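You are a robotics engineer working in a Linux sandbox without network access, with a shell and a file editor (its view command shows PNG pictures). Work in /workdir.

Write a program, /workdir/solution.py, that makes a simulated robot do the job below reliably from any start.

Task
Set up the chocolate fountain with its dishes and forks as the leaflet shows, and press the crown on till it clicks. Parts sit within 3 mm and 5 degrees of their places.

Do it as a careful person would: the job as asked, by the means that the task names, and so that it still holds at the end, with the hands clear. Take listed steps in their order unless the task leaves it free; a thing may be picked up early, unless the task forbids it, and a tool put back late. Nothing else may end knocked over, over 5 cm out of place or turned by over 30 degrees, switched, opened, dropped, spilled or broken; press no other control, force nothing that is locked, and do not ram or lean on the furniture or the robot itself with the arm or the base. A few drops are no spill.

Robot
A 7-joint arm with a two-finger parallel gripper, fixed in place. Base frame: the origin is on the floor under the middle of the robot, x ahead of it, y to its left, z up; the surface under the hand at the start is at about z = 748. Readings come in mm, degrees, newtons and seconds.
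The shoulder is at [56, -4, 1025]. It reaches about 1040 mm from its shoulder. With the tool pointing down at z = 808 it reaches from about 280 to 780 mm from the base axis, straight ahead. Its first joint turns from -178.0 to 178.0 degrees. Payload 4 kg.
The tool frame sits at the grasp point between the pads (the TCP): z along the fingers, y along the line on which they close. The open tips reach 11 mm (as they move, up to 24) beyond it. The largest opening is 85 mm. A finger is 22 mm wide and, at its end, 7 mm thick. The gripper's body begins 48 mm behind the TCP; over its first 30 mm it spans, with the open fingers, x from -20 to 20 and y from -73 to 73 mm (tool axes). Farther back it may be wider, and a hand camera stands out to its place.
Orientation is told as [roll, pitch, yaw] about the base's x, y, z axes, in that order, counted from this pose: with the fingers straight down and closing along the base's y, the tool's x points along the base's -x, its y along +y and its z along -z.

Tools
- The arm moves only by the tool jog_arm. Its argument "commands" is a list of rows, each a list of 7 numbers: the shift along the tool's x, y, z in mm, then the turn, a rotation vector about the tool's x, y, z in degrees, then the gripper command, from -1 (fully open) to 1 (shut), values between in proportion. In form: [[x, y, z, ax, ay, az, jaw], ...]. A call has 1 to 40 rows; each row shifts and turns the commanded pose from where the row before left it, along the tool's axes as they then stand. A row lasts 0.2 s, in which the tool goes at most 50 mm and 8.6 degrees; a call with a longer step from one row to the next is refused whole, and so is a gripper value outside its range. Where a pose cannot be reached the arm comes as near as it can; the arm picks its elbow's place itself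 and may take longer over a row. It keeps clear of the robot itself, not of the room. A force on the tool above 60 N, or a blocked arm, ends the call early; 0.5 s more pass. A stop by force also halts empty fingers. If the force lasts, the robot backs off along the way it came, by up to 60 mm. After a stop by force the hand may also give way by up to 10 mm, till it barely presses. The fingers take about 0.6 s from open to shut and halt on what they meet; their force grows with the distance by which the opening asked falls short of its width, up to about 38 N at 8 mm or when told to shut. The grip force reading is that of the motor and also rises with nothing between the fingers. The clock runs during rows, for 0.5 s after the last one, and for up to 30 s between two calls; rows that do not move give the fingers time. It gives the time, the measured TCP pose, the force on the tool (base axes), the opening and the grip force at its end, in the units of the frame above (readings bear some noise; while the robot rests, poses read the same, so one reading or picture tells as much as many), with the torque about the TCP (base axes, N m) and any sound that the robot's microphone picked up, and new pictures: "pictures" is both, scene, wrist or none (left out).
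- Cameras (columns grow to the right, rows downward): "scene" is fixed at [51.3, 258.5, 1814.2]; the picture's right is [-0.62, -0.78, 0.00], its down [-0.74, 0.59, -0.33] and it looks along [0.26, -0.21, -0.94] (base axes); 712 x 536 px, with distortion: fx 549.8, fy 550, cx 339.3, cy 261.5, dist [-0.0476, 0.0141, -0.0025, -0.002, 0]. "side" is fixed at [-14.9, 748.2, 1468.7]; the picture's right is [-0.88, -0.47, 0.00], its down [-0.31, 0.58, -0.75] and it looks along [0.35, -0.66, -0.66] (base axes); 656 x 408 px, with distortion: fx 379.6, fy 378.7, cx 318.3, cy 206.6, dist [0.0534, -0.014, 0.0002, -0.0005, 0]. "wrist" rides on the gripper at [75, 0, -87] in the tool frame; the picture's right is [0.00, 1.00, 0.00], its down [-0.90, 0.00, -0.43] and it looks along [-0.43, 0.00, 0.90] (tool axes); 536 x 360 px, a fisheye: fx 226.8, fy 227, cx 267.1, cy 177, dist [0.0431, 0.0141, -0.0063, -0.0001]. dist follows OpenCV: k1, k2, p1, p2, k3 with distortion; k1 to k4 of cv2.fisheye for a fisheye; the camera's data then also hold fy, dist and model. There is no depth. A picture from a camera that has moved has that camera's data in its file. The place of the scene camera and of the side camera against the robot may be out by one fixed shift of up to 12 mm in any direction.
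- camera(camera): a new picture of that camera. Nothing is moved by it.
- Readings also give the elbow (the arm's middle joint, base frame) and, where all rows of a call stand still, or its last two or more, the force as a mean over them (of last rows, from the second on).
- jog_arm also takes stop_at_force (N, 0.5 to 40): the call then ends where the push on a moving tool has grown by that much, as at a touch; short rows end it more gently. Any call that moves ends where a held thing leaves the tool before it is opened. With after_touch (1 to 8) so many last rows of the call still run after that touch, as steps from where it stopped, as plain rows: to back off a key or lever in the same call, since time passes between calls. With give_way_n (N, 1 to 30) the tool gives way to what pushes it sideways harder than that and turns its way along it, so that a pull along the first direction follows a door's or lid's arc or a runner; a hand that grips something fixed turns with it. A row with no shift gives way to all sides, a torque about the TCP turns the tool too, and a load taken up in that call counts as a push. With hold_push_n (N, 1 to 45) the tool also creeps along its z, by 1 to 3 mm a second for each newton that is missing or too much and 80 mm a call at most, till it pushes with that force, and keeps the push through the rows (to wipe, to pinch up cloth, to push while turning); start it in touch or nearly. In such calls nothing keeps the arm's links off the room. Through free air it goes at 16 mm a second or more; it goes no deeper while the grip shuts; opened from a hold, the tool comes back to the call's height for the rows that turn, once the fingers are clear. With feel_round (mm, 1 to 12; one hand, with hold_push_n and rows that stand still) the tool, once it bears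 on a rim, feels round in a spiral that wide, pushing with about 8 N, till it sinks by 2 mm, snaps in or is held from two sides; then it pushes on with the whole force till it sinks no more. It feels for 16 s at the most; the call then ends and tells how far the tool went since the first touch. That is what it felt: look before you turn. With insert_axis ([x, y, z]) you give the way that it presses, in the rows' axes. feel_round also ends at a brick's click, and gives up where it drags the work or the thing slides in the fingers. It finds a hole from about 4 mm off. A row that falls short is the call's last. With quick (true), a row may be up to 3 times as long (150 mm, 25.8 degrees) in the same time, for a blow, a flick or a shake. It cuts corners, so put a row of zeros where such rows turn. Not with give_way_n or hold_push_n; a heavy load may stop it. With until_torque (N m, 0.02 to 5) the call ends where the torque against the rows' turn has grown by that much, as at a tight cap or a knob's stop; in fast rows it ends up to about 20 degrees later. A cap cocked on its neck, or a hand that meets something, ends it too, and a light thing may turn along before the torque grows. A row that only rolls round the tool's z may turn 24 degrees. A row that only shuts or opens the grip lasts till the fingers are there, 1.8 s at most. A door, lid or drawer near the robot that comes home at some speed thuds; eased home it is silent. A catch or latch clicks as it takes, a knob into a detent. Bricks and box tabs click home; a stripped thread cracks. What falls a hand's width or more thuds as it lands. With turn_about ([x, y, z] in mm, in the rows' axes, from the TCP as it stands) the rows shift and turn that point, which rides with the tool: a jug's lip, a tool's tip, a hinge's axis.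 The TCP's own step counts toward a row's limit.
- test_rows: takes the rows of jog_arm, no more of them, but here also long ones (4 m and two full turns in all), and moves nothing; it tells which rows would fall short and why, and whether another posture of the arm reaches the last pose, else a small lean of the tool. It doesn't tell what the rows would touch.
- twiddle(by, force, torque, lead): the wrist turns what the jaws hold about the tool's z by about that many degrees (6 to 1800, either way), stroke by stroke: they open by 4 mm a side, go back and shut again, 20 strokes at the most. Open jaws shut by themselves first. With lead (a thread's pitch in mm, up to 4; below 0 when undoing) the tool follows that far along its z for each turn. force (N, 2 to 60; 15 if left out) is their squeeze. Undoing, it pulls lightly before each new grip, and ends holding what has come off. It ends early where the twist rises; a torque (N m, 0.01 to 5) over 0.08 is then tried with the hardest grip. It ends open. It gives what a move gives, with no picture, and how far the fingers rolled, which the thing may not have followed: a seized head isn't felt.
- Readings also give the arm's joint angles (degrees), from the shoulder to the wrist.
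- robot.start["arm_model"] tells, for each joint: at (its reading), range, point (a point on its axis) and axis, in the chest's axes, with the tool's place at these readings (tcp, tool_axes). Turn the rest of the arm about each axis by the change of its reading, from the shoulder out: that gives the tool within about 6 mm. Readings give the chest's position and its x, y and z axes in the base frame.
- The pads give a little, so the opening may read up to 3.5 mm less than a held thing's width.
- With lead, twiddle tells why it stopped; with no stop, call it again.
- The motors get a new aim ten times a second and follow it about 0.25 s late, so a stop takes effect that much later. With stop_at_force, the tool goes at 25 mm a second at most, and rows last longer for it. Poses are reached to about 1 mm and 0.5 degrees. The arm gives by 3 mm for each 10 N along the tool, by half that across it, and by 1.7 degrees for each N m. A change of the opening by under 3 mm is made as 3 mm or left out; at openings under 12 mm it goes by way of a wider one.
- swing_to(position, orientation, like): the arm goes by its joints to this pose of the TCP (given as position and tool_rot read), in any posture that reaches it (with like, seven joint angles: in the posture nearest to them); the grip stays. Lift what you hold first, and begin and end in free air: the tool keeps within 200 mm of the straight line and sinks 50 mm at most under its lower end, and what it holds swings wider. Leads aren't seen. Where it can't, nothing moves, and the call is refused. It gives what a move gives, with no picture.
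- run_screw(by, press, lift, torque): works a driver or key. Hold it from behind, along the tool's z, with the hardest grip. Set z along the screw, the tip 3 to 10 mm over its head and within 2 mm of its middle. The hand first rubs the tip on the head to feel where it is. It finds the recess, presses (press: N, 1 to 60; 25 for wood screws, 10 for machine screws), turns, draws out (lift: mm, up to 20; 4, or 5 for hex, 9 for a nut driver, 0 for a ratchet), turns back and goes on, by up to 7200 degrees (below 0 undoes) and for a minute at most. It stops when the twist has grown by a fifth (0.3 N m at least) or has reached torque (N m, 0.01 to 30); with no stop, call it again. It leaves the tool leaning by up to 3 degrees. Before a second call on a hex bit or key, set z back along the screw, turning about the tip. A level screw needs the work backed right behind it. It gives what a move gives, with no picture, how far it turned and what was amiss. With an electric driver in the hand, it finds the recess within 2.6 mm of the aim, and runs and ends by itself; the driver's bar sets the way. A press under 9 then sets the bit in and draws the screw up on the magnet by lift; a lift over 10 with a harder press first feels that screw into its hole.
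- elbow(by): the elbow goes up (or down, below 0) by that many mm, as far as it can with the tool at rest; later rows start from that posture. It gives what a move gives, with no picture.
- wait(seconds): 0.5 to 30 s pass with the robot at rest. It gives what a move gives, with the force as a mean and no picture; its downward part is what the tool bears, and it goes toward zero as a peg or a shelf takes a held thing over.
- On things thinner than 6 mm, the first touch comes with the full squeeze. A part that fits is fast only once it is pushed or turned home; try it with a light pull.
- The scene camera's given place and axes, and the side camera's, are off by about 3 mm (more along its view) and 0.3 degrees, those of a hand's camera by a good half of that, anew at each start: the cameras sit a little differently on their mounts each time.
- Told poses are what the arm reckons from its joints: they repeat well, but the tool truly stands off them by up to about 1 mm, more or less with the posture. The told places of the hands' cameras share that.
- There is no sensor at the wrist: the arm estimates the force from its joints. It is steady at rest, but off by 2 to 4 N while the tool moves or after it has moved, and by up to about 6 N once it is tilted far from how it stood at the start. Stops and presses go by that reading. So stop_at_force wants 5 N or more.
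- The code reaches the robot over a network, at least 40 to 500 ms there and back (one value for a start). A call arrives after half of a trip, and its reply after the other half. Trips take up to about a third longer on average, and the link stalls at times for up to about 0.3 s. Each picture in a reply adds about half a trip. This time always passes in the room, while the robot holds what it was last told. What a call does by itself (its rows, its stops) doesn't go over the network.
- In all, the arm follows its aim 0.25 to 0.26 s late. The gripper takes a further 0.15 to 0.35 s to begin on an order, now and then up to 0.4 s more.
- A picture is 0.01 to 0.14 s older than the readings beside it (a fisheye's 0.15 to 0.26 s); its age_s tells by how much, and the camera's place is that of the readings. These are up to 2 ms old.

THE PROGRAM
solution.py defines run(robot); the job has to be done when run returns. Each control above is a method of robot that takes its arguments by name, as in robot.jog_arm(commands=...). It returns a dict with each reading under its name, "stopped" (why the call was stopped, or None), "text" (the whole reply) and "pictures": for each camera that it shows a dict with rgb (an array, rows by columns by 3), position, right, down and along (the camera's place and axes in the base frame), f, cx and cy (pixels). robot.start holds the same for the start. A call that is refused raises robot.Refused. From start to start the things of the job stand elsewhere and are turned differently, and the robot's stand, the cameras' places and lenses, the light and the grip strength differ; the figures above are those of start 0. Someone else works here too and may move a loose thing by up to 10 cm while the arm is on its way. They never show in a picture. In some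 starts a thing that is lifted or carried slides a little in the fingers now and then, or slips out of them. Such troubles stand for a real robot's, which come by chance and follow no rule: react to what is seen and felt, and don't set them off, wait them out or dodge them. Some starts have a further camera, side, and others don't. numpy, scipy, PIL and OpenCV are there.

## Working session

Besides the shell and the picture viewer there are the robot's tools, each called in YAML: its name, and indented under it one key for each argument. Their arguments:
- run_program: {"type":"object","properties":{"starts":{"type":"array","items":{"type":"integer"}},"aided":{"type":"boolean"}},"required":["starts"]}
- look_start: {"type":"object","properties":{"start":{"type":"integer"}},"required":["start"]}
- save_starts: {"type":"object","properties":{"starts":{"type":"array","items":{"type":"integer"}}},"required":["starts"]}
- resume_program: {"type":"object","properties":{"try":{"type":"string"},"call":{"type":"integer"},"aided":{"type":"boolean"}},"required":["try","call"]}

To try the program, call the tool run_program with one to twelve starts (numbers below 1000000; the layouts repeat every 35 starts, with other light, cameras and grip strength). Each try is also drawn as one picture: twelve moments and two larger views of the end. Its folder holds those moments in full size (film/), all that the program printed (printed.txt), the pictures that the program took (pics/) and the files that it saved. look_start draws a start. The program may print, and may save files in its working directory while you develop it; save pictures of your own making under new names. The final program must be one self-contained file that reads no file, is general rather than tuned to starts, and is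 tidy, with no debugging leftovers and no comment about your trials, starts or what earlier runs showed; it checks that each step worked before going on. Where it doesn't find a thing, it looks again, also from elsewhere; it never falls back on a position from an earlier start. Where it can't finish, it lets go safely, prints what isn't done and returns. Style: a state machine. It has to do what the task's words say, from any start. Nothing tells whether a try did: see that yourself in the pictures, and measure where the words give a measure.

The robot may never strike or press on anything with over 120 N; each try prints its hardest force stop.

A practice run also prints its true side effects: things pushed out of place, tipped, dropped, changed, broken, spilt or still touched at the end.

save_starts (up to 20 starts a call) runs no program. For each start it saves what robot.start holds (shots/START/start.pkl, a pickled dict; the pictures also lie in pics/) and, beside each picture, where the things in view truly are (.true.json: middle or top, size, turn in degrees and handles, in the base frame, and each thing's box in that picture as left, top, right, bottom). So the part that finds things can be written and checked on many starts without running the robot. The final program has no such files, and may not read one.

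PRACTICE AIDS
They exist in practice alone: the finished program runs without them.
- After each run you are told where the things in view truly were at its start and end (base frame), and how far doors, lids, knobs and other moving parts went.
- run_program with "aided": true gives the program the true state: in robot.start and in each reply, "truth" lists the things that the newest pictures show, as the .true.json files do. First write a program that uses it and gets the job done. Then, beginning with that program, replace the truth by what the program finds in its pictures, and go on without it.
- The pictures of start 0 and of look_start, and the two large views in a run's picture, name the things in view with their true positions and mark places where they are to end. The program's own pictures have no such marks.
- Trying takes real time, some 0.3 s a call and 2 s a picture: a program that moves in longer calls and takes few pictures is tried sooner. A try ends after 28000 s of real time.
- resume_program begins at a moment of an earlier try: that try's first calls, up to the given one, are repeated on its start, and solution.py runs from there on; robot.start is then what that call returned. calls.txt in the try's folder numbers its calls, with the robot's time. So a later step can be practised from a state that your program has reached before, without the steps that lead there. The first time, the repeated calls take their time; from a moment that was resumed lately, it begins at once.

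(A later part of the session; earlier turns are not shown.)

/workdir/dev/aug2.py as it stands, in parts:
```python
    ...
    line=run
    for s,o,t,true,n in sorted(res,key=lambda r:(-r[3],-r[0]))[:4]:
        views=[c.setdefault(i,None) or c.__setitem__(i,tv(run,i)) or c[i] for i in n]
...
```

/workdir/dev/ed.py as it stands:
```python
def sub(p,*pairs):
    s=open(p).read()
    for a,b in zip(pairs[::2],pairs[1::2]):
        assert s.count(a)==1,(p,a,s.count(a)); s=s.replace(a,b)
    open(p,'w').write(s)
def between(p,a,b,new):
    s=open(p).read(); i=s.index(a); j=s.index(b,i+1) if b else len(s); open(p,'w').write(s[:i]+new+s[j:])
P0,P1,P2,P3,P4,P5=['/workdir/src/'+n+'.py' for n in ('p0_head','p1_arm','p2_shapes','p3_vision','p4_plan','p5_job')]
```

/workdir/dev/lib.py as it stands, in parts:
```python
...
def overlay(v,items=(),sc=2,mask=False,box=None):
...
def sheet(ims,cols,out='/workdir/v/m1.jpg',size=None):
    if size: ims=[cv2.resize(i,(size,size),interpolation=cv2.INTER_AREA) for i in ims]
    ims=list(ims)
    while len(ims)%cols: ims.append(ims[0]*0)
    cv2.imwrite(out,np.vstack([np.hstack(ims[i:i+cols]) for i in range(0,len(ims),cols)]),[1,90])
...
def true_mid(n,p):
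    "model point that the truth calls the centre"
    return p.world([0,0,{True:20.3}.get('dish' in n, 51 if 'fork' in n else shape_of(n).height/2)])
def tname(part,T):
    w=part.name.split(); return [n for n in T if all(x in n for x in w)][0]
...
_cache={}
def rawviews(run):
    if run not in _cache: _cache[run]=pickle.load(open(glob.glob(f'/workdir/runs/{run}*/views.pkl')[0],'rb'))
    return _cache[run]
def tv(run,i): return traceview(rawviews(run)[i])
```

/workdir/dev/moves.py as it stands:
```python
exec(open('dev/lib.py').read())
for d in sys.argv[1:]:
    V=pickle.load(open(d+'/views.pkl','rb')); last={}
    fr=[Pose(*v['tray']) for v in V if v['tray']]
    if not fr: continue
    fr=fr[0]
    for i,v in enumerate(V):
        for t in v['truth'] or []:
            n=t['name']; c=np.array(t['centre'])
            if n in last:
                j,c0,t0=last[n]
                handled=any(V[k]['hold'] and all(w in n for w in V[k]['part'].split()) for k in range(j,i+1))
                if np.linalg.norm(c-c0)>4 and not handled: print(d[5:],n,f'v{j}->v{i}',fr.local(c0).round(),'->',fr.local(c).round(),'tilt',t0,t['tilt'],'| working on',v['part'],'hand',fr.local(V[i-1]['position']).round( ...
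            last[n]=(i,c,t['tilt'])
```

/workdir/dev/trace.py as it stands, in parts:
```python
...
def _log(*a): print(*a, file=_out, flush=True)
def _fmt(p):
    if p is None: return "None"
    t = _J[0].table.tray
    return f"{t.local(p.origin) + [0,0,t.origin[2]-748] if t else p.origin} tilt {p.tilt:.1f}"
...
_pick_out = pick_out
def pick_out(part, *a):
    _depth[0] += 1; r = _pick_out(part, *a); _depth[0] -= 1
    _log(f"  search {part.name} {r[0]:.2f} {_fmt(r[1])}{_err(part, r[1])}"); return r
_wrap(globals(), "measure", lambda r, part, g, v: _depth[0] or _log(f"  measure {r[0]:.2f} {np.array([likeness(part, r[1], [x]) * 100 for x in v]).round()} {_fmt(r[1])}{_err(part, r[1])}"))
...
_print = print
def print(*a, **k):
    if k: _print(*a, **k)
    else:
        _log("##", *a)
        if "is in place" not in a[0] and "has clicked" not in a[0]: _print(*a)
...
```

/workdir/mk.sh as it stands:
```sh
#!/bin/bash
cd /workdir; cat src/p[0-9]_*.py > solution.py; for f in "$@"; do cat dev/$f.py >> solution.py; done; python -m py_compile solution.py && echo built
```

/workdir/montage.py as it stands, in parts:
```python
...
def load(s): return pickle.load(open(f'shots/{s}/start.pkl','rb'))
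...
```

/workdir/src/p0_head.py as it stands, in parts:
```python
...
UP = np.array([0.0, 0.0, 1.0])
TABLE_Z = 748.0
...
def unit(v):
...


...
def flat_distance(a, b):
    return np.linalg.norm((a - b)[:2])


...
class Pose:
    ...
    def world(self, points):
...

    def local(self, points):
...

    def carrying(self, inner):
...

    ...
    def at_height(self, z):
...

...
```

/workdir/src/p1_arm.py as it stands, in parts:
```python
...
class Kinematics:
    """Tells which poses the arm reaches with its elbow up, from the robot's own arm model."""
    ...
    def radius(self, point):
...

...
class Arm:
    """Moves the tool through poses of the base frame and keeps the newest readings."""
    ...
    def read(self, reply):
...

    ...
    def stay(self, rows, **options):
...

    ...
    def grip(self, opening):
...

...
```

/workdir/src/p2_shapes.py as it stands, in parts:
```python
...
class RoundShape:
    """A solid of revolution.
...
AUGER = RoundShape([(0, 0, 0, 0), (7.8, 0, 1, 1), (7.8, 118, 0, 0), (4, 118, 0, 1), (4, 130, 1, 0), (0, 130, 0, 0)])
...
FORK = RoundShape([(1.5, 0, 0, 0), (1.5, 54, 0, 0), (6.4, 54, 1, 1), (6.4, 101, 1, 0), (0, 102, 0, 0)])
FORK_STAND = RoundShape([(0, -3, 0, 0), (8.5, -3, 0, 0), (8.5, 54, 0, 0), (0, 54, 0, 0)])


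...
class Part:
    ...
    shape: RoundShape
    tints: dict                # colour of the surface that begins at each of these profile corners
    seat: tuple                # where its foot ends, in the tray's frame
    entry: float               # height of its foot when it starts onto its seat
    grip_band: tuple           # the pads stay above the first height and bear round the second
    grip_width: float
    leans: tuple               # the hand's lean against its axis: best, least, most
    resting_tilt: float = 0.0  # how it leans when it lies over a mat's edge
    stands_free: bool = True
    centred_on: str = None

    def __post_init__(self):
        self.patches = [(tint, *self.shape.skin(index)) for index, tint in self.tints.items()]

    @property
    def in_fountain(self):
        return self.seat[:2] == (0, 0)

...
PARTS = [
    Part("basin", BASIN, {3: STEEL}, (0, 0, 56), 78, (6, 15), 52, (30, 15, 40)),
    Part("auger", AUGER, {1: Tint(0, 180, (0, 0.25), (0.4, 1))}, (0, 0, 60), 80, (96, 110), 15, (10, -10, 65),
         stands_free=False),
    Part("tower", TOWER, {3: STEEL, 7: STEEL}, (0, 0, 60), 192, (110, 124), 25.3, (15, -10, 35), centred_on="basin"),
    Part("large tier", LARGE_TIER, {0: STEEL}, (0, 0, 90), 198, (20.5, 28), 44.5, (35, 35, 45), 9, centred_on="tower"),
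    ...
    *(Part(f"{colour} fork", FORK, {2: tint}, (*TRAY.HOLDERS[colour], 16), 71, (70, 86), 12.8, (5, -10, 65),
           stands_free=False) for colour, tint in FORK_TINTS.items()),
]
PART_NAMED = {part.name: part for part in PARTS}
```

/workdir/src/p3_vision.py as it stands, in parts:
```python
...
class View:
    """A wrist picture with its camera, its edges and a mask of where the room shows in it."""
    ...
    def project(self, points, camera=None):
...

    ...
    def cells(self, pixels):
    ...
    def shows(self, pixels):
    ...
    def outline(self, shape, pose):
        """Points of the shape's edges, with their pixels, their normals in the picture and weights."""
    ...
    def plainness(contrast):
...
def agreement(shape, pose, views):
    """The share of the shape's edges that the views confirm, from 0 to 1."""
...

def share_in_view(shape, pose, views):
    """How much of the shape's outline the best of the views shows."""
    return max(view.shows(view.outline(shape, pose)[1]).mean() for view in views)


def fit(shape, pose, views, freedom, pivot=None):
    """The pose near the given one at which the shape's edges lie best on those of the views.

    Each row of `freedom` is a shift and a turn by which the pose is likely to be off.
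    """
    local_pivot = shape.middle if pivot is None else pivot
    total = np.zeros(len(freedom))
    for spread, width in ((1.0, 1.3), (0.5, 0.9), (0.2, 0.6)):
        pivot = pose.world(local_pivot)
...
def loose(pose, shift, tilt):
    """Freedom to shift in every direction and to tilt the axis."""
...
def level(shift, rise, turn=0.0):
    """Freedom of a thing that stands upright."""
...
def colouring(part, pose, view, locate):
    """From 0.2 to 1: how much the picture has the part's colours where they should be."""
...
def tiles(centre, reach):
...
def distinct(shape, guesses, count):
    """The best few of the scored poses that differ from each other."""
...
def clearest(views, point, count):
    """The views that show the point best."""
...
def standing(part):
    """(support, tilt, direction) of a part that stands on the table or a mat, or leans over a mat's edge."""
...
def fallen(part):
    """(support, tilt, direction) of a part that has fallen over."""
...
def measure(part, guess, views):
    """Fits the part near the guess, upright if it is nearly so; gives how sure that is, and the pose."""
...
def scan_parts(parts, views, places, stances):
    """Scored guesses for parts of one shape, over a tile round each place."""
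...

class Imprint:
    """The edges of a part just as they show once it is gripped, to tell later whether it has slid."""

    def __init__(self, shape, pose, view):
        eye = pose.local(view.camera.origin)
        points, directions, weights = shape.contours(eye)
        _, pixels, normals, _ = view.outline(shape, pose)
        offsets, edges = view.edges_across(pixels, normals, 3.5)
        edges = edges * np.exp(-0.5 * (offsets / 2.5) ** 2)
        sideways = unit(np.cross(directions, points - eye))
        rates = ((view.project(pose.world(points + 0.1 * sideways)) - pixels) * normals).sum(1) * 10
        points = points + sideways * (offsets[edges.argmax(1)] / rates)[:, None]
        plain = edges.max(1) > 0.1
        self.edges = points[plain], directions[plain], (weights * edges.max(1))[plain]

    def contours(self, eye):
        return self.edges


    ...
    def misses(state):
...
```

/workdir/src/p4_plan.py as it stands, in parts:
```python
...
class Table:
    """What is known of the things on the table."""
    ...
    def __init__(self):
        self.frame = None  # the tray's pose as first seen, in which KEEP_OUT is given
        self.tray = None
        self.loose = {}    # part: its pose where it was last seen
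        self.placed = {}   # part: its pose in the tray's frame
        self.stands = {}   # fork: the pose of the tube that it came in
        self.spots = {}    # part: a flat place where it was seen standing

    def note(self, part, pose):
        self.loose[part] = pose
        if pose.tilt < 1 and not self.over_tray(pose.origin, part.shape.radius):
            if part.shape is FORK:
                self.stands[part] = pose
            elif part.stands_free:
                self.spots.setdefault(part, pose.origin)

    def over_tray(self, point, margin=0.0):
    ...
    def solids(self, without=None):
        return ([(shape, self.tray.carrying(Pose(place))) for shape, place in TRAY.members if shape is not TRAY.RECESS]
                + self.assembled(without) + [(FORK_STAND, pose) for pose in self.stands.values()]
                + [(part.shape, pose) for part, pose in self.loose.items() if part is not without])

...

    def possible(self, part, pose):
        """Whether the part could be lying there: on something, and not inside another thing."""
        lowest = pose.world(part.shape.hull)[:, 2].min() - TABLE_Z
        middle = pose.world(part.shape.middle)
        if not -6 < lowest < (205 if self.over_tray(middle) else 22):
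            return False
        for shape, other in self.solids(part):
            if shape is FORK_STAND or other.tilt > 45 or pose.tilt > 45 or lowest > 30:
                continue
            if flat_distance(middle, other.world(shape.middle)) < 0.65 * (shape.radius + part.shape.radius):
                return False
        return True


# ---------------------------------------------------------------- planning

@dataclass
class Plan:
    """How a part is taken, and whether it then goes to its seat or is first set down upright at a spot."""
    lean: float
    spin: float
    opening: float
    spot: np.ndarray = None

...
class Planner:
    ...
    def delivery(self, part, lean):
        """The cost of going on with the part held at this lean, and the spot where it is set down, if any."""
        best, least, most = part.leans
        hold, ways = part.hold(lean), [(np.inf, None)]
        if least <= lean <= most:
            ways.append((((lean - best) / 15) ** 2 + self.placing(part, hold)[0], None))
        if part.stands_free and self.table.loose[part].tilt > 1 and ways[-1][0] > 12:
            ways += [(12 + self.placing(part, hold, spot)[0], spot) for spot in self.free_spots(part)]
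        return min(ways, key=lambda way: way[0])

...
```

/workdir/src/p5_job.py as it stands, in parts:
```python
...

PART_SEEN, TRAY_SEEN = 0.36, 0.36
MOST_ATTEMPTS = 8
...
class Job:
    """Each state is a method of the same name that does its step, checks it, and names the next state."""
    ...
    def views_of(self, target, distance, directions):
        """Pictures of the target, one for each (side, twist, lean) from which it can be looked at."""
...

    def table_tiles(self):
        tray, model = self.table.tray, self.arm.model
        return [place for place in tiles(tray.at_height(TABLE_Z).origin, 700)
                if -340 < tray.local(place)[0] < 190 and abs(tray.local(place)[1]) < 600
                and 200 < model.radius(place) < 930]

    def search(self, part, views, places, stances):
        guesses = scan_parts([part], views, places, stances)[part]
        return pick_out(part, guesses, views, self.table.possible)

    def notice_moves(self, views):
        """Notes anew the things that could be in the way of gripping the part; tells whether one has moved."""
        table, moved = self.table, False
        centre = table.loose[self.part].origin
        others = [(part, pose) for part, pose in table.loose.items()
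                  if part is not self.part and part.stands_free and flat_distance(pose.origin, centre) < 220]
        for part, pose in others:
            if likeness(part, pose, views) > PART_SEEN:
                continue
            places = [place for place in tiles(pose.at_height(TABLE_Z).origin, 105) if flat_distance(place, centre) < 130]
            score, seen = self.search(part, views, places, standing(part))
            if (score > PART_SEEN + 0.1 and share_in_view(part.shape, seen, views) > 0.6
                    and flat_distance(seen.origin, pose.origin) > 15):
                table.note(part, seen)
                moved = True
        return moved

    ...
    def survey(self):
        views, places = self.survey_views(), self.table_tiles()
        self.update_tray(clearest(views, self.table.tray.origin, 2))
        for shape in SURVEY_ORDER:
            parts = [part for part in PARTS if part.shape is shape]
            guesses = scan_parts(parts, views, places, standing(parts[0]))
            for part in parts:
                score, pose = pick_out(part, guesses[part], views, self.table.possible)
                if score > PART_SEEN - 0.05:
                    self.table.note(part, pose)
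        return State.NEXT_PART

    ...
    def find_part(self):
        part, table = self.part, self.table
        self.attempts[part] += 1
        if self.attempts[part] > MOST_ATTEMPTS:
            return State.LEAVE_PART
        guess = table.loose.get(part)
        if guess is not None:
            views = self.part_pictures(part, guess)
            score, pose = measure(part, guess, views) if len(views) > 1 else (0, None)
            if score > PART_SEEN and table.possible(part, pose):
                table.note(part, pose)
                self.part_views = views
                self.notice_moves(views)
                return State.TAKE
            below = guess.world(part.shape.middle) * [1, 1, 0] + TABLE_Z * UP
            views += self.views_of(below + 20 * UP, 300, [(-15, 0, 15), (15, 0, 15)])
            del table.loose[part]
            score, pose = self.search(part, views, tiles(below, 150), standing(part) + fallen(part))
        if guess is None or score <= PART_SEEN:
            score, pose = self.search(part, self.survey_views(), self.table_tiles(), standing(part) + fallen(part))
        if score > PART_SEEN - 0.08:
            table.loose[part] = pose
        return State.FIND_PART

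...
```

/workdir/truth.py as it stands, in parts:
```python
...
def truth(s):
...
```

```bash
cd /workdir && sed -i 's/(-r\[3\],-r\[0\]))\[:4\]/(not r[3],-r[0]))[:4]/' dev/aug2.py && python dev/aug2.py | sed 's/  */ /g; s/^01._start//'
```

```text
105 | *0.40 [40 24 24 7 13] | 0.32 [23 44 57 14 6] | 0.31 [40 23 24 5 13] | 0.30 [ 16 54 46 4 -22] || close 0.49 [42 13 15 11 13]
109 | *0.39 [47 26 25 4 12] | 0.44 [ 2 14 25 75 15] | 0.40 [21 54 56 12 -2] | 0.39 [ 3 15 55 74 21] || close 0.15 [ 2 30 46 13 11]
112 | *0.42 [47 26 29 8 13] | 0.38 [47 24 30 7 13] | 0.30 [29 45 59 14 8] | 0.30 [29 50 62 17 7] || close 0.52 [48 13 10 6 5]
113 | *0.39 [50 26 29 -1 8] | 0.36 [50 23 29 -2 9] | 0.31 [35 58 61 26 11] | 0.28 [36 51 66 21 9] || close 0.44 [55 17 18 1 5]
114 | *0.40 [39 18 27 11 19] | 0.36 [ 26 54 44 5 -20] | 0.34 [26 50 48 -8 -4] | 0.32 [26 54 59 3 0] || close 0.48 [44 13 11 14 14]
115 | *0.43 [48 26 30 2 9] | 0.39 [48 24 31 1 9] | 0.30 [33 58 67 21 10] | 0.29 [34 59 70 24 10] || close 0.40 [49 13 12 3 3]
116 | *0.40 [34 27 24 11 16] | 0.34 [18 40 33 -2 3] | 0.33 [19 33 39 17 24] | 0.33 [27 55 64 26 10] || close 0.47 [40 15 17 10 12]
118 | *0.35 [42 27 25 5 11] | 0.33 [ 23 52 40 4 -23] | 0.32 [ 23 54 41 4 -22] | 0.30 [16 78 22 19 61] || close 0.48 [37 18 19 16 20]
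120 | *0.34 [38 24 26 8 13] | 0.30 [29 22 67 -3 1] | 0.30 [26 21 38 -3 27] | 0.29 [25 19 38 -3 25] || close 0.49 [38 12 12 11 14]
121 | *0.37 [39 21 23 5 7] | 0.30 [23 43 54 28 3] | 0.28 [39 18 25 3 7] | 0.26 [ 22 49 44 2 -12] || close 0.49 [42 11 15 11 14]
123 | *0.34 [42 17 21 -9 -5] | 0.36 [21 51 61 22 2] | 0.32 [ 27 38 39 8 -22] | 0.29 [43 16 21 -9 -4] || close 0.18 [ 1 41 29 11 20]
124 | *0.44 [45 31 23 10 12] | 0.36 [45 30 23 9 11] | 0.35 [27 52 60 36 8] | 0.34 [26 43 59 42 7] || close 0.54 [50 12 13 15 17]
49 | *0.45 [55 31 25 13 13] | *0.41 [56 30 25 12 13] | 0.33 [33 50 68 27 9] | 0.30 [34 56 71 23 8] || close 0.54 [59 14 15 16 20]
72 | *0.46 [45 30 30 16 23] | 0.37 [ 30 57 43 1 -24] | 0.35 [ 29 60 45 0 -24] | 0.33 [45 27 29 12 21] || close 0.50 [58 18 23 12 12]
75 | *0.51 [45 28 30 21 24] | 0.40 [46 27 30 20 23] | 0.37 [ 1 20 32 53 -10] | 0.33 [ 2 23 73 53 8] || close 0.53 [50 15 17 12 12]
90 | *0.42 [47 29 23 14 17] | 0.36 [ 5 67 23 34 70] | 0.35 [ 3 69 21 39 70] | 0.32 [48 29 26 12 16] || close 0.54 [51 13 10 11 11]
73 | *0.34 [51 28 24 14 15] | 0.29 [34 55 60 3 -1] | 0.29 [30 53 53 -4 7] | 0.26 [52 25 26 11 14] || close 0.51 [43 13 13 20 23]
101 | *0.44 [49 30 27 11 9] | 0.35 [50 28 28 10 9] | 0.35 [ 2 19 28 83 7] | 0.35 [28 45 59 28 3] || close 0.53 [46 15 20 17 20]
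76 | *0.44 [46 28 27 16 19] | 0.33 [ 26 52 44 4 -26] | 0.33 [46 24 28 13 18] | 0.30 [28 52 59 2 -1] || close 0.55 [50 20 14 18 19]
82 | *0.43 [48 18 21 12 15] | 0.35 [50 19 22 11 14] | 0.32 [38 30 58 11 13] | 0.28 [38 52 68 28 6] || close 0.52 [56 10 10 16 14]
87 | *0.46 [50 29 31 19 22] | 0.38 [50 29 30 18 21] | 0.35 [32 54 61 16 1] | 0.28 [ 27 57 41 26 -20] || close 0.56 [55 18 17 17 18]
104 | *0.53 [43 34 33 26 30] | 0.40 [44 32 33 24 29] | 0.32 [29 38 61 8 11] | 0.29 [ 28 49 47 1 -14] || close 0.53 [45 18 14 17 16]
106 | *0.50 [44 33 35 24 18] | 0.41 [45 32 36 25 19] | 0.34 [ 7 29 58 79 15] | 0.24 [42 55 53 -2 -7] || close 0.51 [50 31 22 23 21]
122 | *0.49 [38 29 37 23 15] | 0.39 [35 28 39 22 14] | 0.36 [ 7 25 31 71 -6] | 0.26 [43 58 51 0 -7] || close 0.48 [49 41 16 17 17]
136 | *0.37 [50 30 24 -5 -1] | 0.34 [ 24 51 42 4 -20] | 0.32 [50 29 26 -5 -1] | 0.29 [ 22 51 45 0 -20] || close 0.44 [47 10 18 -4 -2]
leaflet 0.48 [18 37 62 31 14]
leaflet 0.46 [20 43 61 24 13]
```

```bash
cd /workdir && python - <<'E'
exec(open('dev/ed.py').read())
between(P3,'def likeness(part, pose, views):','def best_shift','''def ribbing(pose, view):
    """From 0.3 to 1.4: how much more plainly the auger's flights show than any pattern beside them."""
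    axis = pose.world(np.outer(np.linspace(10, 112, 40), UP))
    aside = unit(np.cross(pose.axis, axis - view.camera.origin))
    along = unit(view.project(axis + pose.axis) - view.project(axis))
    pixels = view.project(axis + np.multiply.outer([-5, -2.5, 2.5, 5, -16, -13, 13, 16], aside))
    dx, dy = view.slope_x[view.cells(pixels)], view.slope_y[view.cells(pixels)]
    changes = np.linalg.norm([dx[:4] * along[:, :1] + dy[:4] * along[:, 1:], np.hypot(dx[4:], dy[4:])], axis=-1)
    inside, beside = np.where(view.shows(pixels).reshape(changes.shape), view.plainness(changes), 0.3).mean((1, 2))
    return np.clip(inside / (beside + 1e-9), 0.3, 1.4)


def likeness(part, pose, views):
    """How sure it is that the part is in this pose, from its edges and its looks."""
    looks = [colouring(part, pose, view, View.project) * (ribbing(pose, view) if part.shape is AUGER else 1)
             for view in views]
    return agreement(part.shape, pose, views) * np.mean(looks)


''')
E
cat > dev/aug3.py <<'E'
exec(open('dev/lib.py').read())
part=PART_NAMED['auger']
for d in sys.argv[1:]:
    run=os.path.basename(d); V=rawviews(run); idx=[i for i,v in enumerate(V) if v['part']=='auger']
    w=[tv(run,i) for i in idx[:3]]; s,p=measure(part,w[0].loose[part],w[:2]); s3,p=measure(part,p,w)
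    line=f"{run} close {s:.2f} pre {likeness(part,p,w[2:]):.2f}"
    ch=[tv(run,i) for i in idx if 'auger' in V[i]['placed']]
    if ch:
        seat=ch[0].tray.carrying(ch[0].placed[part]); p=fit(part.shape,seat,ch,level(0.8,0.6)); line+=f" seated {agreement(AUGER,p,ch):.2f} {likeness(part,p,ch):.2f} {[round(float(ribbing(p,v)),2) for v in ch]}"
    print(line); _cache.clear()
E
python dev/aug3.py runs/01[0134-6]_*
```

```text
010_start49 close 0.77 pre 0.72
011_start72 close 0.70 pre 0.50
011_start75 close 0.75 pre 0.64
011_start90 close 0.75 pre 0.71
013_start73 close 0.72 pre 0.86 seated 0.55 0.33 [0.93, 0.3]
014_start101 close 0.73 pre 0.59 seated 0.54 0.39 [1.0, 0.44]
014_start76 close 0.76 pre 0.65 seated 0.56 0.55 [1.03, 0.94]
014_start82 close 0.73 pre 0.72 seated 0.57 0.66 [1.27, 1.06]
014_start87 close 0.78 pre 0.73 seated 0.54 0.58 [1.09, 1.06]
015_start104 close 0.74 pre 0.74 seated 0.58 0.63 [1.16, 1.02]
015_start106 close 0.72 pre 0.68 seated 0.59 0.64 [1.28, 1.14]
015_start122 close 0.67 pre 0.61 seated 0.55 0.56 [1.22, 1.25]
015_start136 close 0.63 pre 0.44 seated 0.56 0.62 [1.24, 0.96]
016_start105 close 0.69 pre 0.69 seated 0.51 0.50 [0.98, 0.95]
016_start109 close 0.05 pre 0.03
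016_start112 close 0.72 pre 0.69 seated 0.60 0.74 [1.26, 1.21]
016_start113 close 0.63 pre 0.60 seated 0.55 0.65 [1.19, 1.18]
016_start114 close 0.67 pre 0.81 seated 0.57 0.59 [1.01, 1.03]
016_start115 close 0.57 pre 0.59 seated 0.58 0.70 [1.4, 1.01]
016_start116 close 0.67 pre 0.67 seated 0.51 0.44 [0.9, 0.81]
016_start118 close 0.66 pre 0.16 seated 0.55 0.42 [0.93, 0.6]
016_start120 close 0.69 pre 0.70 seated 0.52 0.49 [0.94, 0.93]
016_start121 close 0.69 pre 0.58 seated 0.57 0.47 [0.9, 0.72]
016_start123 close 0.05 pre 0.09
016_start124 close 0.77 pre 0.58 seated 0.54 0.44 [0.97, 0.66]
```

```bash
cd /workdir && python - <<'E'
exec(open('dev/ed.py').read())
sub(P3,'From 0.3 to 1.4: how much more','From 0.7 to 1.4: how much more','inside / (beside + 1e-9), 0.3, 1.4','inside / (beside + 1e-9), 0.7, 1.4',
'''    looks = [colouring(part, pose, view, View.project) * (ribbing(pose, view) if part.shape is AUGER else 1)
             for view in views]
    return agreement(part.shape, pose, views) * np.mean(looks)
''','''    colours = np.mean([colouring(part, pose, view, View.project) for view in views])
    pattern = max(ribbing(pose, view) for view in views) if part.shape is AUGER else 1
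    return agreement(part.shape, pose, views) * colours * pattern
''')
between(P3,'def share_in_view','def fit(shape','')
between(P3,'def pick_out','class Imprint','''def pick_out(part, guesses, views, credit):
    """The score and pose of the best of the guesses; credit(part, pose) tells from 0 to 1 how credible a pose is."""
    ranked = sorted(guesses, key=lambda guess: -guess[0])[:200]
    ranked = [(score * credit(part, pose), pose) for score, pose in ranked]
    results = [(0, None)]
    for guess in distinct(part.shape, [guess for guess in ranked if guess[0] > 0], 8):
        near = clearest(views, guess.world(part.shape.middle), 3)
        score, pose = measure(part, guess, near)
        shown = max(view.shows(view.outline(part.shape, pose)[1]).mean() for view in near)
        results.append((score * min(shown / 0.7, 1) * credit(part, pose), pose))
    return max(results, key=lambda result: result[0])


''')
E
sed -n "$(grep -n 'NEXT_PART crown' runs/016_start115/trace.txt | head -1 | cut -d: -f1),+24p" runs/016_start115/trace.txt | cut -c1-150; python dev/moves.py runs/016_*; python - <<'E'
exec(open('dev/lib.py').read())
sheet([overlay(tv('016_start115',i),[],sc=1.5) for i in (59,60,61,62)],2)
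E
```

```text
NEXT_PART crown -> FIND_PART t=413 call 208 cpu 87 J3 -11.9
  view 59 call 211
  view 60 call 213
  measure 0.24 [48.  0.] [  59.6 -389.5   13.6] tilt 0.0 ERR [ 80.5 -14.3   1.6] truetilt 0
  view 61 call 215
  view 62 call 217
  search crown 0.32 [  56.6 -519.7   23.6] tilt 73.7 ERR [ 182.  -107.6    3. ] truetilt 0
  view 63 call 219
  view 64 call 221
  view 65 call 223
  view 66 call 225
  view 67 call 227
  view 68 call 229
  view 69 call 231
  search crown 0.59 [  13.2 -322.7   12. ] tilt 0.0 ERR [ 0.3 -0.  -0. ] truetilt 0
FIND_PART crown -> FIND_PART t=450 call 231 cpu 101 J3 8.2
  view 70 call 234
  view 71 call 236
  measure 0.48 [43. 54.] [  14.1 -322.7   14. ] tilt 0.0 ERR [1.  0.6 2. ] truetilt 0
  search fudge dish 0.31 [-112.7 -288.6    8.4] tilt 28.5 ERR [23.5 -5.8 -5.7] truetilt 0
  search marshmallow dish 0.11 [ -65.5 -203.9    8.5] tilt 23.7 ERR [76.5 60.3 -4.9] truetilt 0
  search strawberry dish 0.24 [-113.9 -311.4    8.5] tilt 28.8 ERR [-6.  22.7 -5.7] truetilt 0
FIND_PART crown -> TAKE t=469 call 236 cpu 102 J3 -1.1
  plan Plan(lean=0, spin=np.float64(45.0), opening=55, spot=None) [45. -0.  0.]
  view 72 call 240
016_start112 fountain basin v12->v13 [ 29. 361.  28.] -> [ 22. 305.  28.] tilt 0 0 | working on basin hand [ 61. 295. 117.] [ 26. 358.  80.] 
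016_start115 fountain crown v59->v60 [  59. -387.   28.] -> [  12. -320.   28.] tilt 0 0 | working on crown hand [  64. -325.   93.] [  18. -434.   93.] 
016_start118 fudge dish v69->v70 [-139. -268.   29.] -> [ -69. -288.   29.] tilt 0 0 | working on fudge dish hand [-140. -266.   82.] [-138. -202.  102.] 
016_start120 fountain crown v59->v60 [  62. -393.   28.] -> [  68. -336.   28.] tilt 0 0 | working on crown hand [  81. -334.   91.] [   9. -427.   91.] 
016_start124 fountain basin v10->v11 [ 26. 373.  29.] -> [-24. 365.  29.] tilt 0 0 | working on basin hand [ -74. -447.  246.] [-41. 405. 115.] 
```

View /workdir/v/m1.jpg

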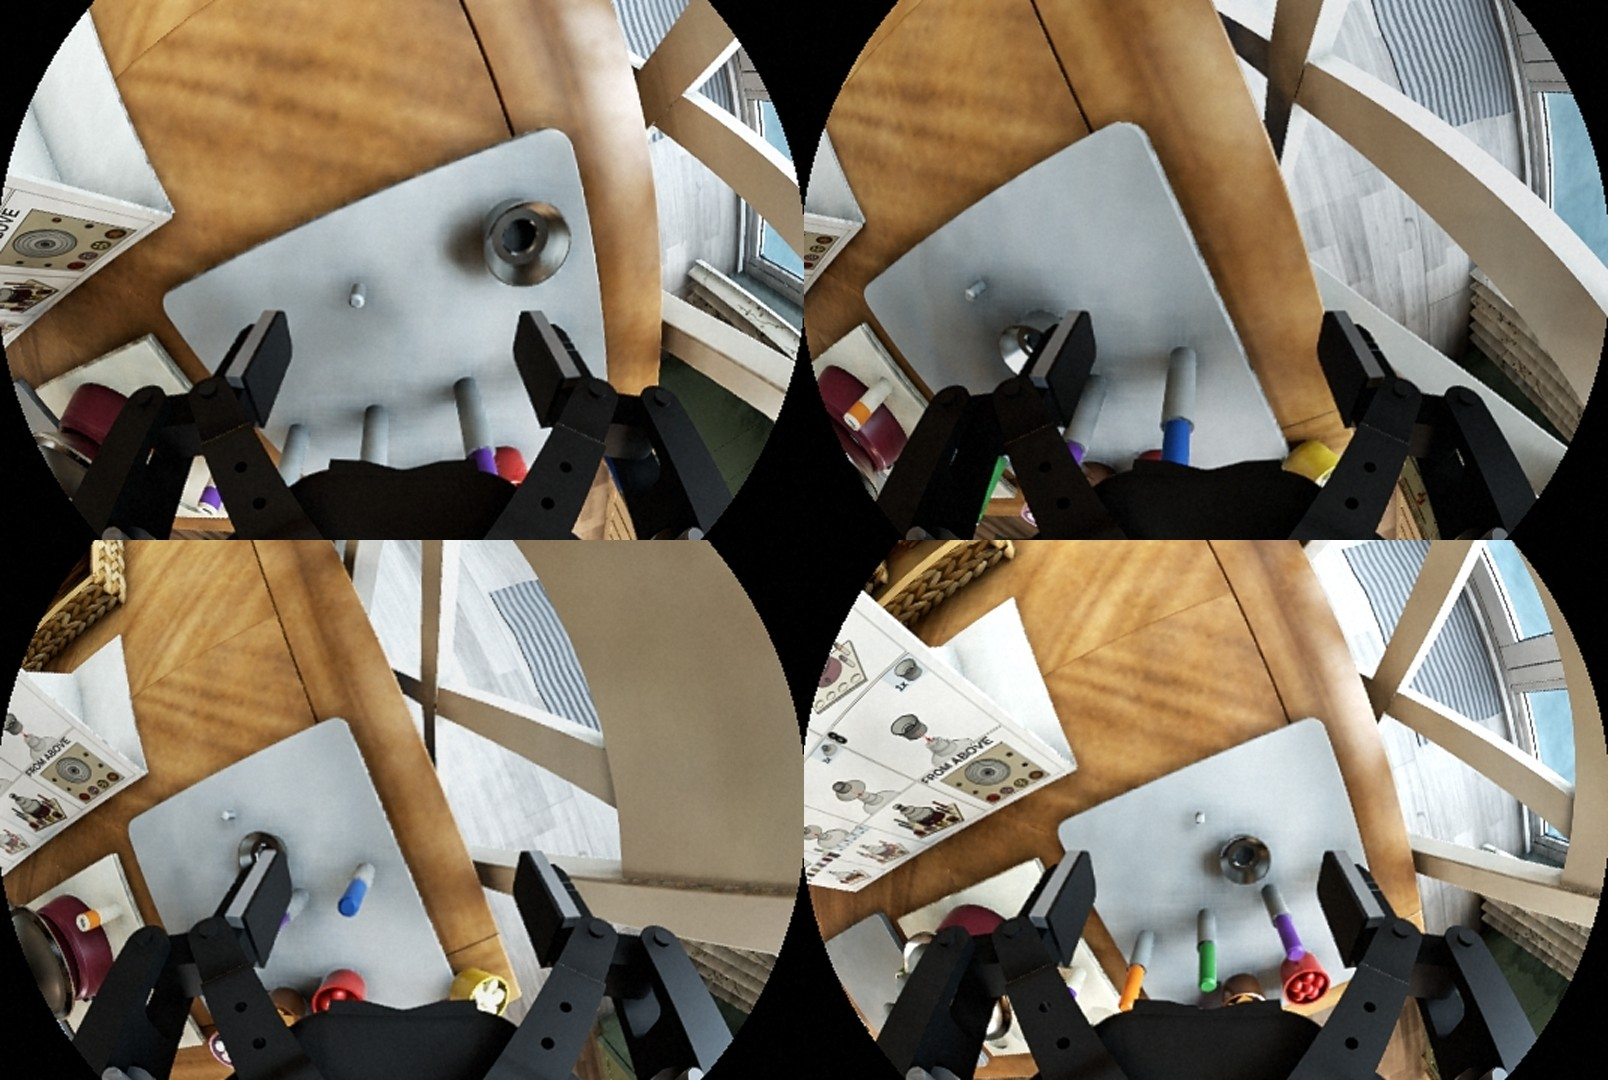

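```bash
cd /workdir && python - <<'E'
exec(open('dev/ed.py').read())
sub(P2,'''FORK_STAND = RoundShape([(0, -3, 0, 0), (8.5, -3, 0, 0), (8.5, 54, 0, 0), (0, 54, 0, 0)])
''','''FORK_TUBE = RoundShape([(0, -3, 0, 0), (8.5, -3, 0, 0), (8.5, 54, 0, 0), (0, 54, 0, 0)])
AUGER_PEG = RoundShape([(0, 0, 0, 0), (4, 0, 0, 0), (4, 20, 0, 0), (0, 20, 0, 0)])
''','''    stands_free: bool = True
''','''    stand: RoundShape = None   # what it comes on, if it does not stand by itself
''','''(10, -10, 65),
         stands_free=False),''','''(10, -10, 65),
         stand=AUGER_PEG),''','''           stands_free=False) for colour''','''           stand=FORK_TUBE) for colour''')
sub(P4,'''        self.stands = {}   # fork: the pose of the tube that it came in
        self.spots = {}    # part: a flat place where it was seen standing
''','''        self.stands = {}   # part: the pose of the tube or peg that it came on
        self.spots = {}    # part: a flat place where it was seen standing
        self.misses = []   # (part, pose) for each close look that did not show the part
''','''            if part.shape is FORK:
                self.stands[part] = pose
            elif part.stands_free:
                self.spots''','''            if part.stand:
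                self.stands[part] = pose
            else:
                self.spots''','[(FORK_STAND, pose) for pose in self.stands.values()]','[(part.stand, pose) for part, pose in self.stands.items()]',
'if part.stands_free and self.table','if not part.stand and self.table')
between(P4,'    def possible(self, part, pose):','# ----','''    def possible(self, part, pose):
        """Whether the part could be lying there: over the table, on something, and not inside another thing."""
        lowest = pose.world(part.shape.hull)[:, 2].min() - TABLE_Z
        middle = pose.world(part.shape.middle)
        x, y, _ = self.frame.local(middle)
        if abs(y) > 520 or x < -265 or (x > 135 and abs(y) < 240):
            return False
        if not -6 < lowest < (205 if self.over_tray(middle) else 22):
            return False
        for shape, other in self.solids(part):
            if shape is part.stand or other.tilt > 45 or pose.tilt > 45 or lowest > 30:
                continue
            if flat_distance(middle, other.world(shape.middle)) < 0.65 * (shape.radius + part.shape.radius):
                return False
        return True

    def credit(self, part, pose):
        """From 0 to 1: how credible the pose is, which is less where the part has been looked for in vain."""
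        doubts = sum(missed is part and np.linalg.norm(where.origin - pose.origin) < 15 for missed, where in self.misses)
        return self.possible(part, pose) * 0.8 ** doubts


''')
between(P5,'    def table_tiles(self):','    def notice_moves','''    def table_tiles(self):
        frame, model = self.table.frame, self.arm.model
        return [place for place in tiles(frame.at_height(TABLE_Z).origin, 700)
                if -280 < frame.local(place)[0] < 220 and abs(frame.local(place)[1]) < 535 and model.radius(place) < 930]

    def search(self, part, views, places, kinds=(standing, fallen)):
        """The score and pose of the part round the places; it is sought in one kind of stance after the other."""
        results = []
        for stances in kinds:
            guesses = scan_parts([part], views, places, stances(part))[part]
            results.append(pick_out(part, guesses, views, self.table.credit))
            if results[-1][0] > PART_PLAIN:
                break
        return max(results, key=lambda result: result[0])

''')
sub(P5,'part.stands_free and flat_distance','not part.stand and flat_distance','''views, places, standing(part))
            if (score > PART_SEEN + 0.1 and share_in_view(part.shape, seen, views) > 0.6
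                    and flat_distance(seen.origin, pose.origin) > 15):''','''views, places, [standing])
            if score > PART_PLAIN and flat_distance(seen.origin, pose.origin) > 15:''',
'PART_SEEN, TRAY_SEEN = 0.36, 0.36','PART_SEEN, PART_PLAIN, TRAY_SEEN = 0.36, 0.46, 0.36',
'guesses[part], views, self.table.possible)','guesses[part], views, self.table.credit)',
'''            views += self.views_of(below + 20 * UP, 300, [(-15, 0, 15), (15, 0, 15)])
            del table.loose[part]
            score, pose = self.search(part, views, tiles(below, 150), standing(part) + fallen(part))
''','''            views = self.views_of(below + 20 * UP, 280, [(-15, 0, 15), (0, 0, 0), (15, 0, 15)])
            table.misses.append((part, table.loose.pop(part)))
            score, pose = self.search(part, views, tiles(below, 150))
''','self.table_tiles(), standing(part) + fallen(part))','self.table_tiles())')
sub('dev/trace.py','''    _log(f"  search {part.name}''','''    (r[0] > 0.4 or not _J[0].part or part is _J[0].part) and _log(f"  search {part.name}''')
E
grep -n "stands_free\|FORK_STAND\|share_in_view" src/*.py; grep -h "  held" runs/01[3-6]_*/trace.txt -H | python -c "
import sys,re
for l in sys.stdin:
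    m=re.search(r'change \[(.*?)\] swing ([\d.]+)',l); c=[float(x) for x in m[1].split()]
    if max(map(abs,c))>2 or float(m[2])>2.5: print(l.strip()[5:])"
```

```text
014_start82/trace.txt:  held 0.57 foot change [-0.8  0.2  2.9] swing 0.7 ERR [-0.1  0.4  0.6] truetilt 2
014_start82/trace.txt:  held 0.70 foot change [-3.5  0.5  4.8] swing 2.8 ERR [-0.1 -2.8 -0.7] truetilt 0
016_start112/trace.txt:  held 0.69 foot change [-0.3  0.4 -2.5] swing 0.2 ERR [-0.4  0.2 -0. ] truetilt 0
016_start118/trace.txt:  held 0.81 foot change [-1.4  0.  -2.6] swing 0.2 ERR [-0.4 -1.4 -1.2] truetilt 0
016_start124/trace.txt:  held 0.62 foot change [-4.9  0.3  0.6] swing 2.7 ERR [-0.5 -1.5  1.3] truetilt 0
```

```bash
cd /workdir && cat > dev/surv.py <<'E'
exec(open('dev/lib.py').read())
for d in sys.argv[1:]:
    run=os.path.basename(d); V=rawviews(run); st=int(run.split('start')[1])
    i0=[i for i,v in enumerate(V) if v['part']][0]
    views=[tv(run,i) for i in range(i0-7,i0)]; w=tv(run,i0); truth={}
    for v in views: truth.update(v.truth)
    J=Job.__new__(Job); T=J.table=Table(); T.frame=T.tray=w.tray
    class A: model=Kinematics(pickle.load(open(f'shots/{st%35}/start.pkl','rb')))
    J.arm=A; J.survey_views=lambda: views; t0=time.time(); J.survey(); line=f'{run} {time.time()-t0:.0f}s'
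    for part in PARTS:
        t=truth[tname(part,truth)]
        if part not in T.loose: line+=f' | {part.name} MISSING tilt {t["tilt"]}'; continue
        p=T.loose[part]; e=np.linalg.norm(true_mid(part.name,p)-t['centre']); s=likeness(part,p,clearest(views,p.world(part.shape.middle),3))
        if e>6 or s<0.38 or part.shape is AUGER: line+=f' | {part.name} {s:.2f} err {e:.0f}'
    print(line,flush=True); _cache.clear()
E
(python dev/surv.py runs/016_start1[01]* > /tmp/a.txt 2>&1 & python dev/surv.py runs/016_start12* runs/015_start1[03]* runs/013_* > /tmp/b.txt 2>&1; wait); cat /tmp/a.txt /tmp/b.txt
```

```text
Traceback (most recent call last):
  File "/workdir/dev/surv.py", line 9, in <module>
    J.arm=A; J.survey_views=lambda: views; t0=time.time(); J.survey(); line=f'{run} {time.time()-t0:.0f}s'
                                                           ~~~~~~~~^^
  File "/workdir/src/p5_job.py", line 213, in survey
    self.update_tray(clearest(views, self.table.tray.origin, 2))
    ~~~~~~~~~~~~~~~~^^^^^^^^^^^^^^^^^^^^^^^^^^^^^^^^^^^^^^^^^^^^
  File "/workdir/src/p5_job.py", line 119, in update_tray
    held = [] if self.hold is None else [(self.part.shape, views[0].tool.carrying(self.hold))]
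                 ^^^^^^^^^
AttributeError: 'Job' object has no attribute 'hold'
Traceback (most recent call last):
  File "/workdir/dev/surv.py", line 9, in <module>
    J.arm=A; J.survey_views=lambda: views; t0=time.time(); J.survey(); line=f'{run} {time.time()-t0:.0f}s'
                                                           ~~~~~~~~^^
  File "/workdir/src/p5_job.py", line 213, in survey
    self.update_tray(clearest(views, self.table.tray.origin, 2))
    ~~~~~~~~~~~~~~~~^^^^^^^^^^^^^^^^^^^^^^^^^^^^^^^^^^^^^^^^^^^^
  File "/workdir/src/p5_job.py", line 119, in update_tray
    held = [] if self.hold is None else [(self.part.shape, views[0].tool.carrying(self.hold))]
                 ^^^^^^^^^
AttributeError: 'Job' object has no attribute 'hold'
```

```bash
cd /workdir && sed -i 's/J.arm=A;/J.arm=A; J.hold=None;/' dev/surv.py
(python dev/surv.py runs/016_start1[01]* > /tmp/a.txt 2>&1 & python dev/surv.py runs/016_start12* runs/015_start1[03]* runs/013_* > /tmp/b.txt 2>&1; wait); cat /tmp/a.txt /tmp/b.txt
```

```text
016_start105 45s | auger 0.56 err 2
016_start109 45s | auger 0.55 err 1 | fudge dish 0.35 err 3 | strawberry dish 0.37 err 4
016_start112 44s | auger 0.59 err 1
016_start113 46s | auger 0.55 err 1
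016_start114 44s | auger 0.57 err 1
016_start115 41s | auger 0.61 err 1
016_start116 41s | auger 0.56 err 1 | fudge dish 0.37 err 2
016_start118 42s | auger 0.48 err 0
016_start120 47s | auger 0.49 err 2 | fudge dish 0.37 err 3
016_start121 48s | auger 0.52 err 1
016_start123 45s | auger 0.47 err 2 | fudge dish 0.37 err 5
016_start124 45s | auger 0.61 err 1
015_start104 43s | auger 0.74 err 1
015_start106 41s | auger 0.71 err 2
015_start136 41s | auger 0.52 err 2 | fudge dish 0.37 err 3
013_start73 39s | auger 0.48 err 1
```

```bash
cd /workdir && cat > dev/drop.py <<'E'

# ---- development: lets parts fall on purpose, to practise the recovery
_armed = {}
_init3 = Job.__init__
def _init4(self, robot):
    _init3(self, robot)
    rng = np.random.default_rng(int(robot.start["pictures"]["wrist"]["rgb"].sum()) % 100000)
    for group in _GROUPS:
        _armed[PARTS[rng.choice(group)]] = rng.choice([0.0, rng.uniform(0.1, 0.8)])
    _log("## armed", {p.name: round(float(f), 2) for p, f in _armed.items()})
Job.__init__ = _init4
_GROUPS = [[0, 1, 2, 3, 4, 5, 6], [7, 8, 9, 10], [11, 12, 13, 14]]
_follow0 = Arm.follow
def _follow1(self, poses, *a, **o):
    job = _J[0]
    if job.hold is not None and job.part in _armed and len(poses) > 3:
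        n = int(_armed.pop(job.part) * len(poses))
        if n: _follow0(self, poses[:n], *a, **o)
        _print("DROP", job.part.name, _fmt(self.pose.carrying(job.hold))); _log("## DROP", job.part.name, _fmt(self.pose.carrying(job.hold)))
        self.grip(job.part.grip_width + 14); self.stay(4); self.grip(0); self.stay(4)
        return False
    return _follow0(self, poses, *a, **o)
Arm.follow = _follow1
E
./mk.sh trace drop
```

```text
built
```

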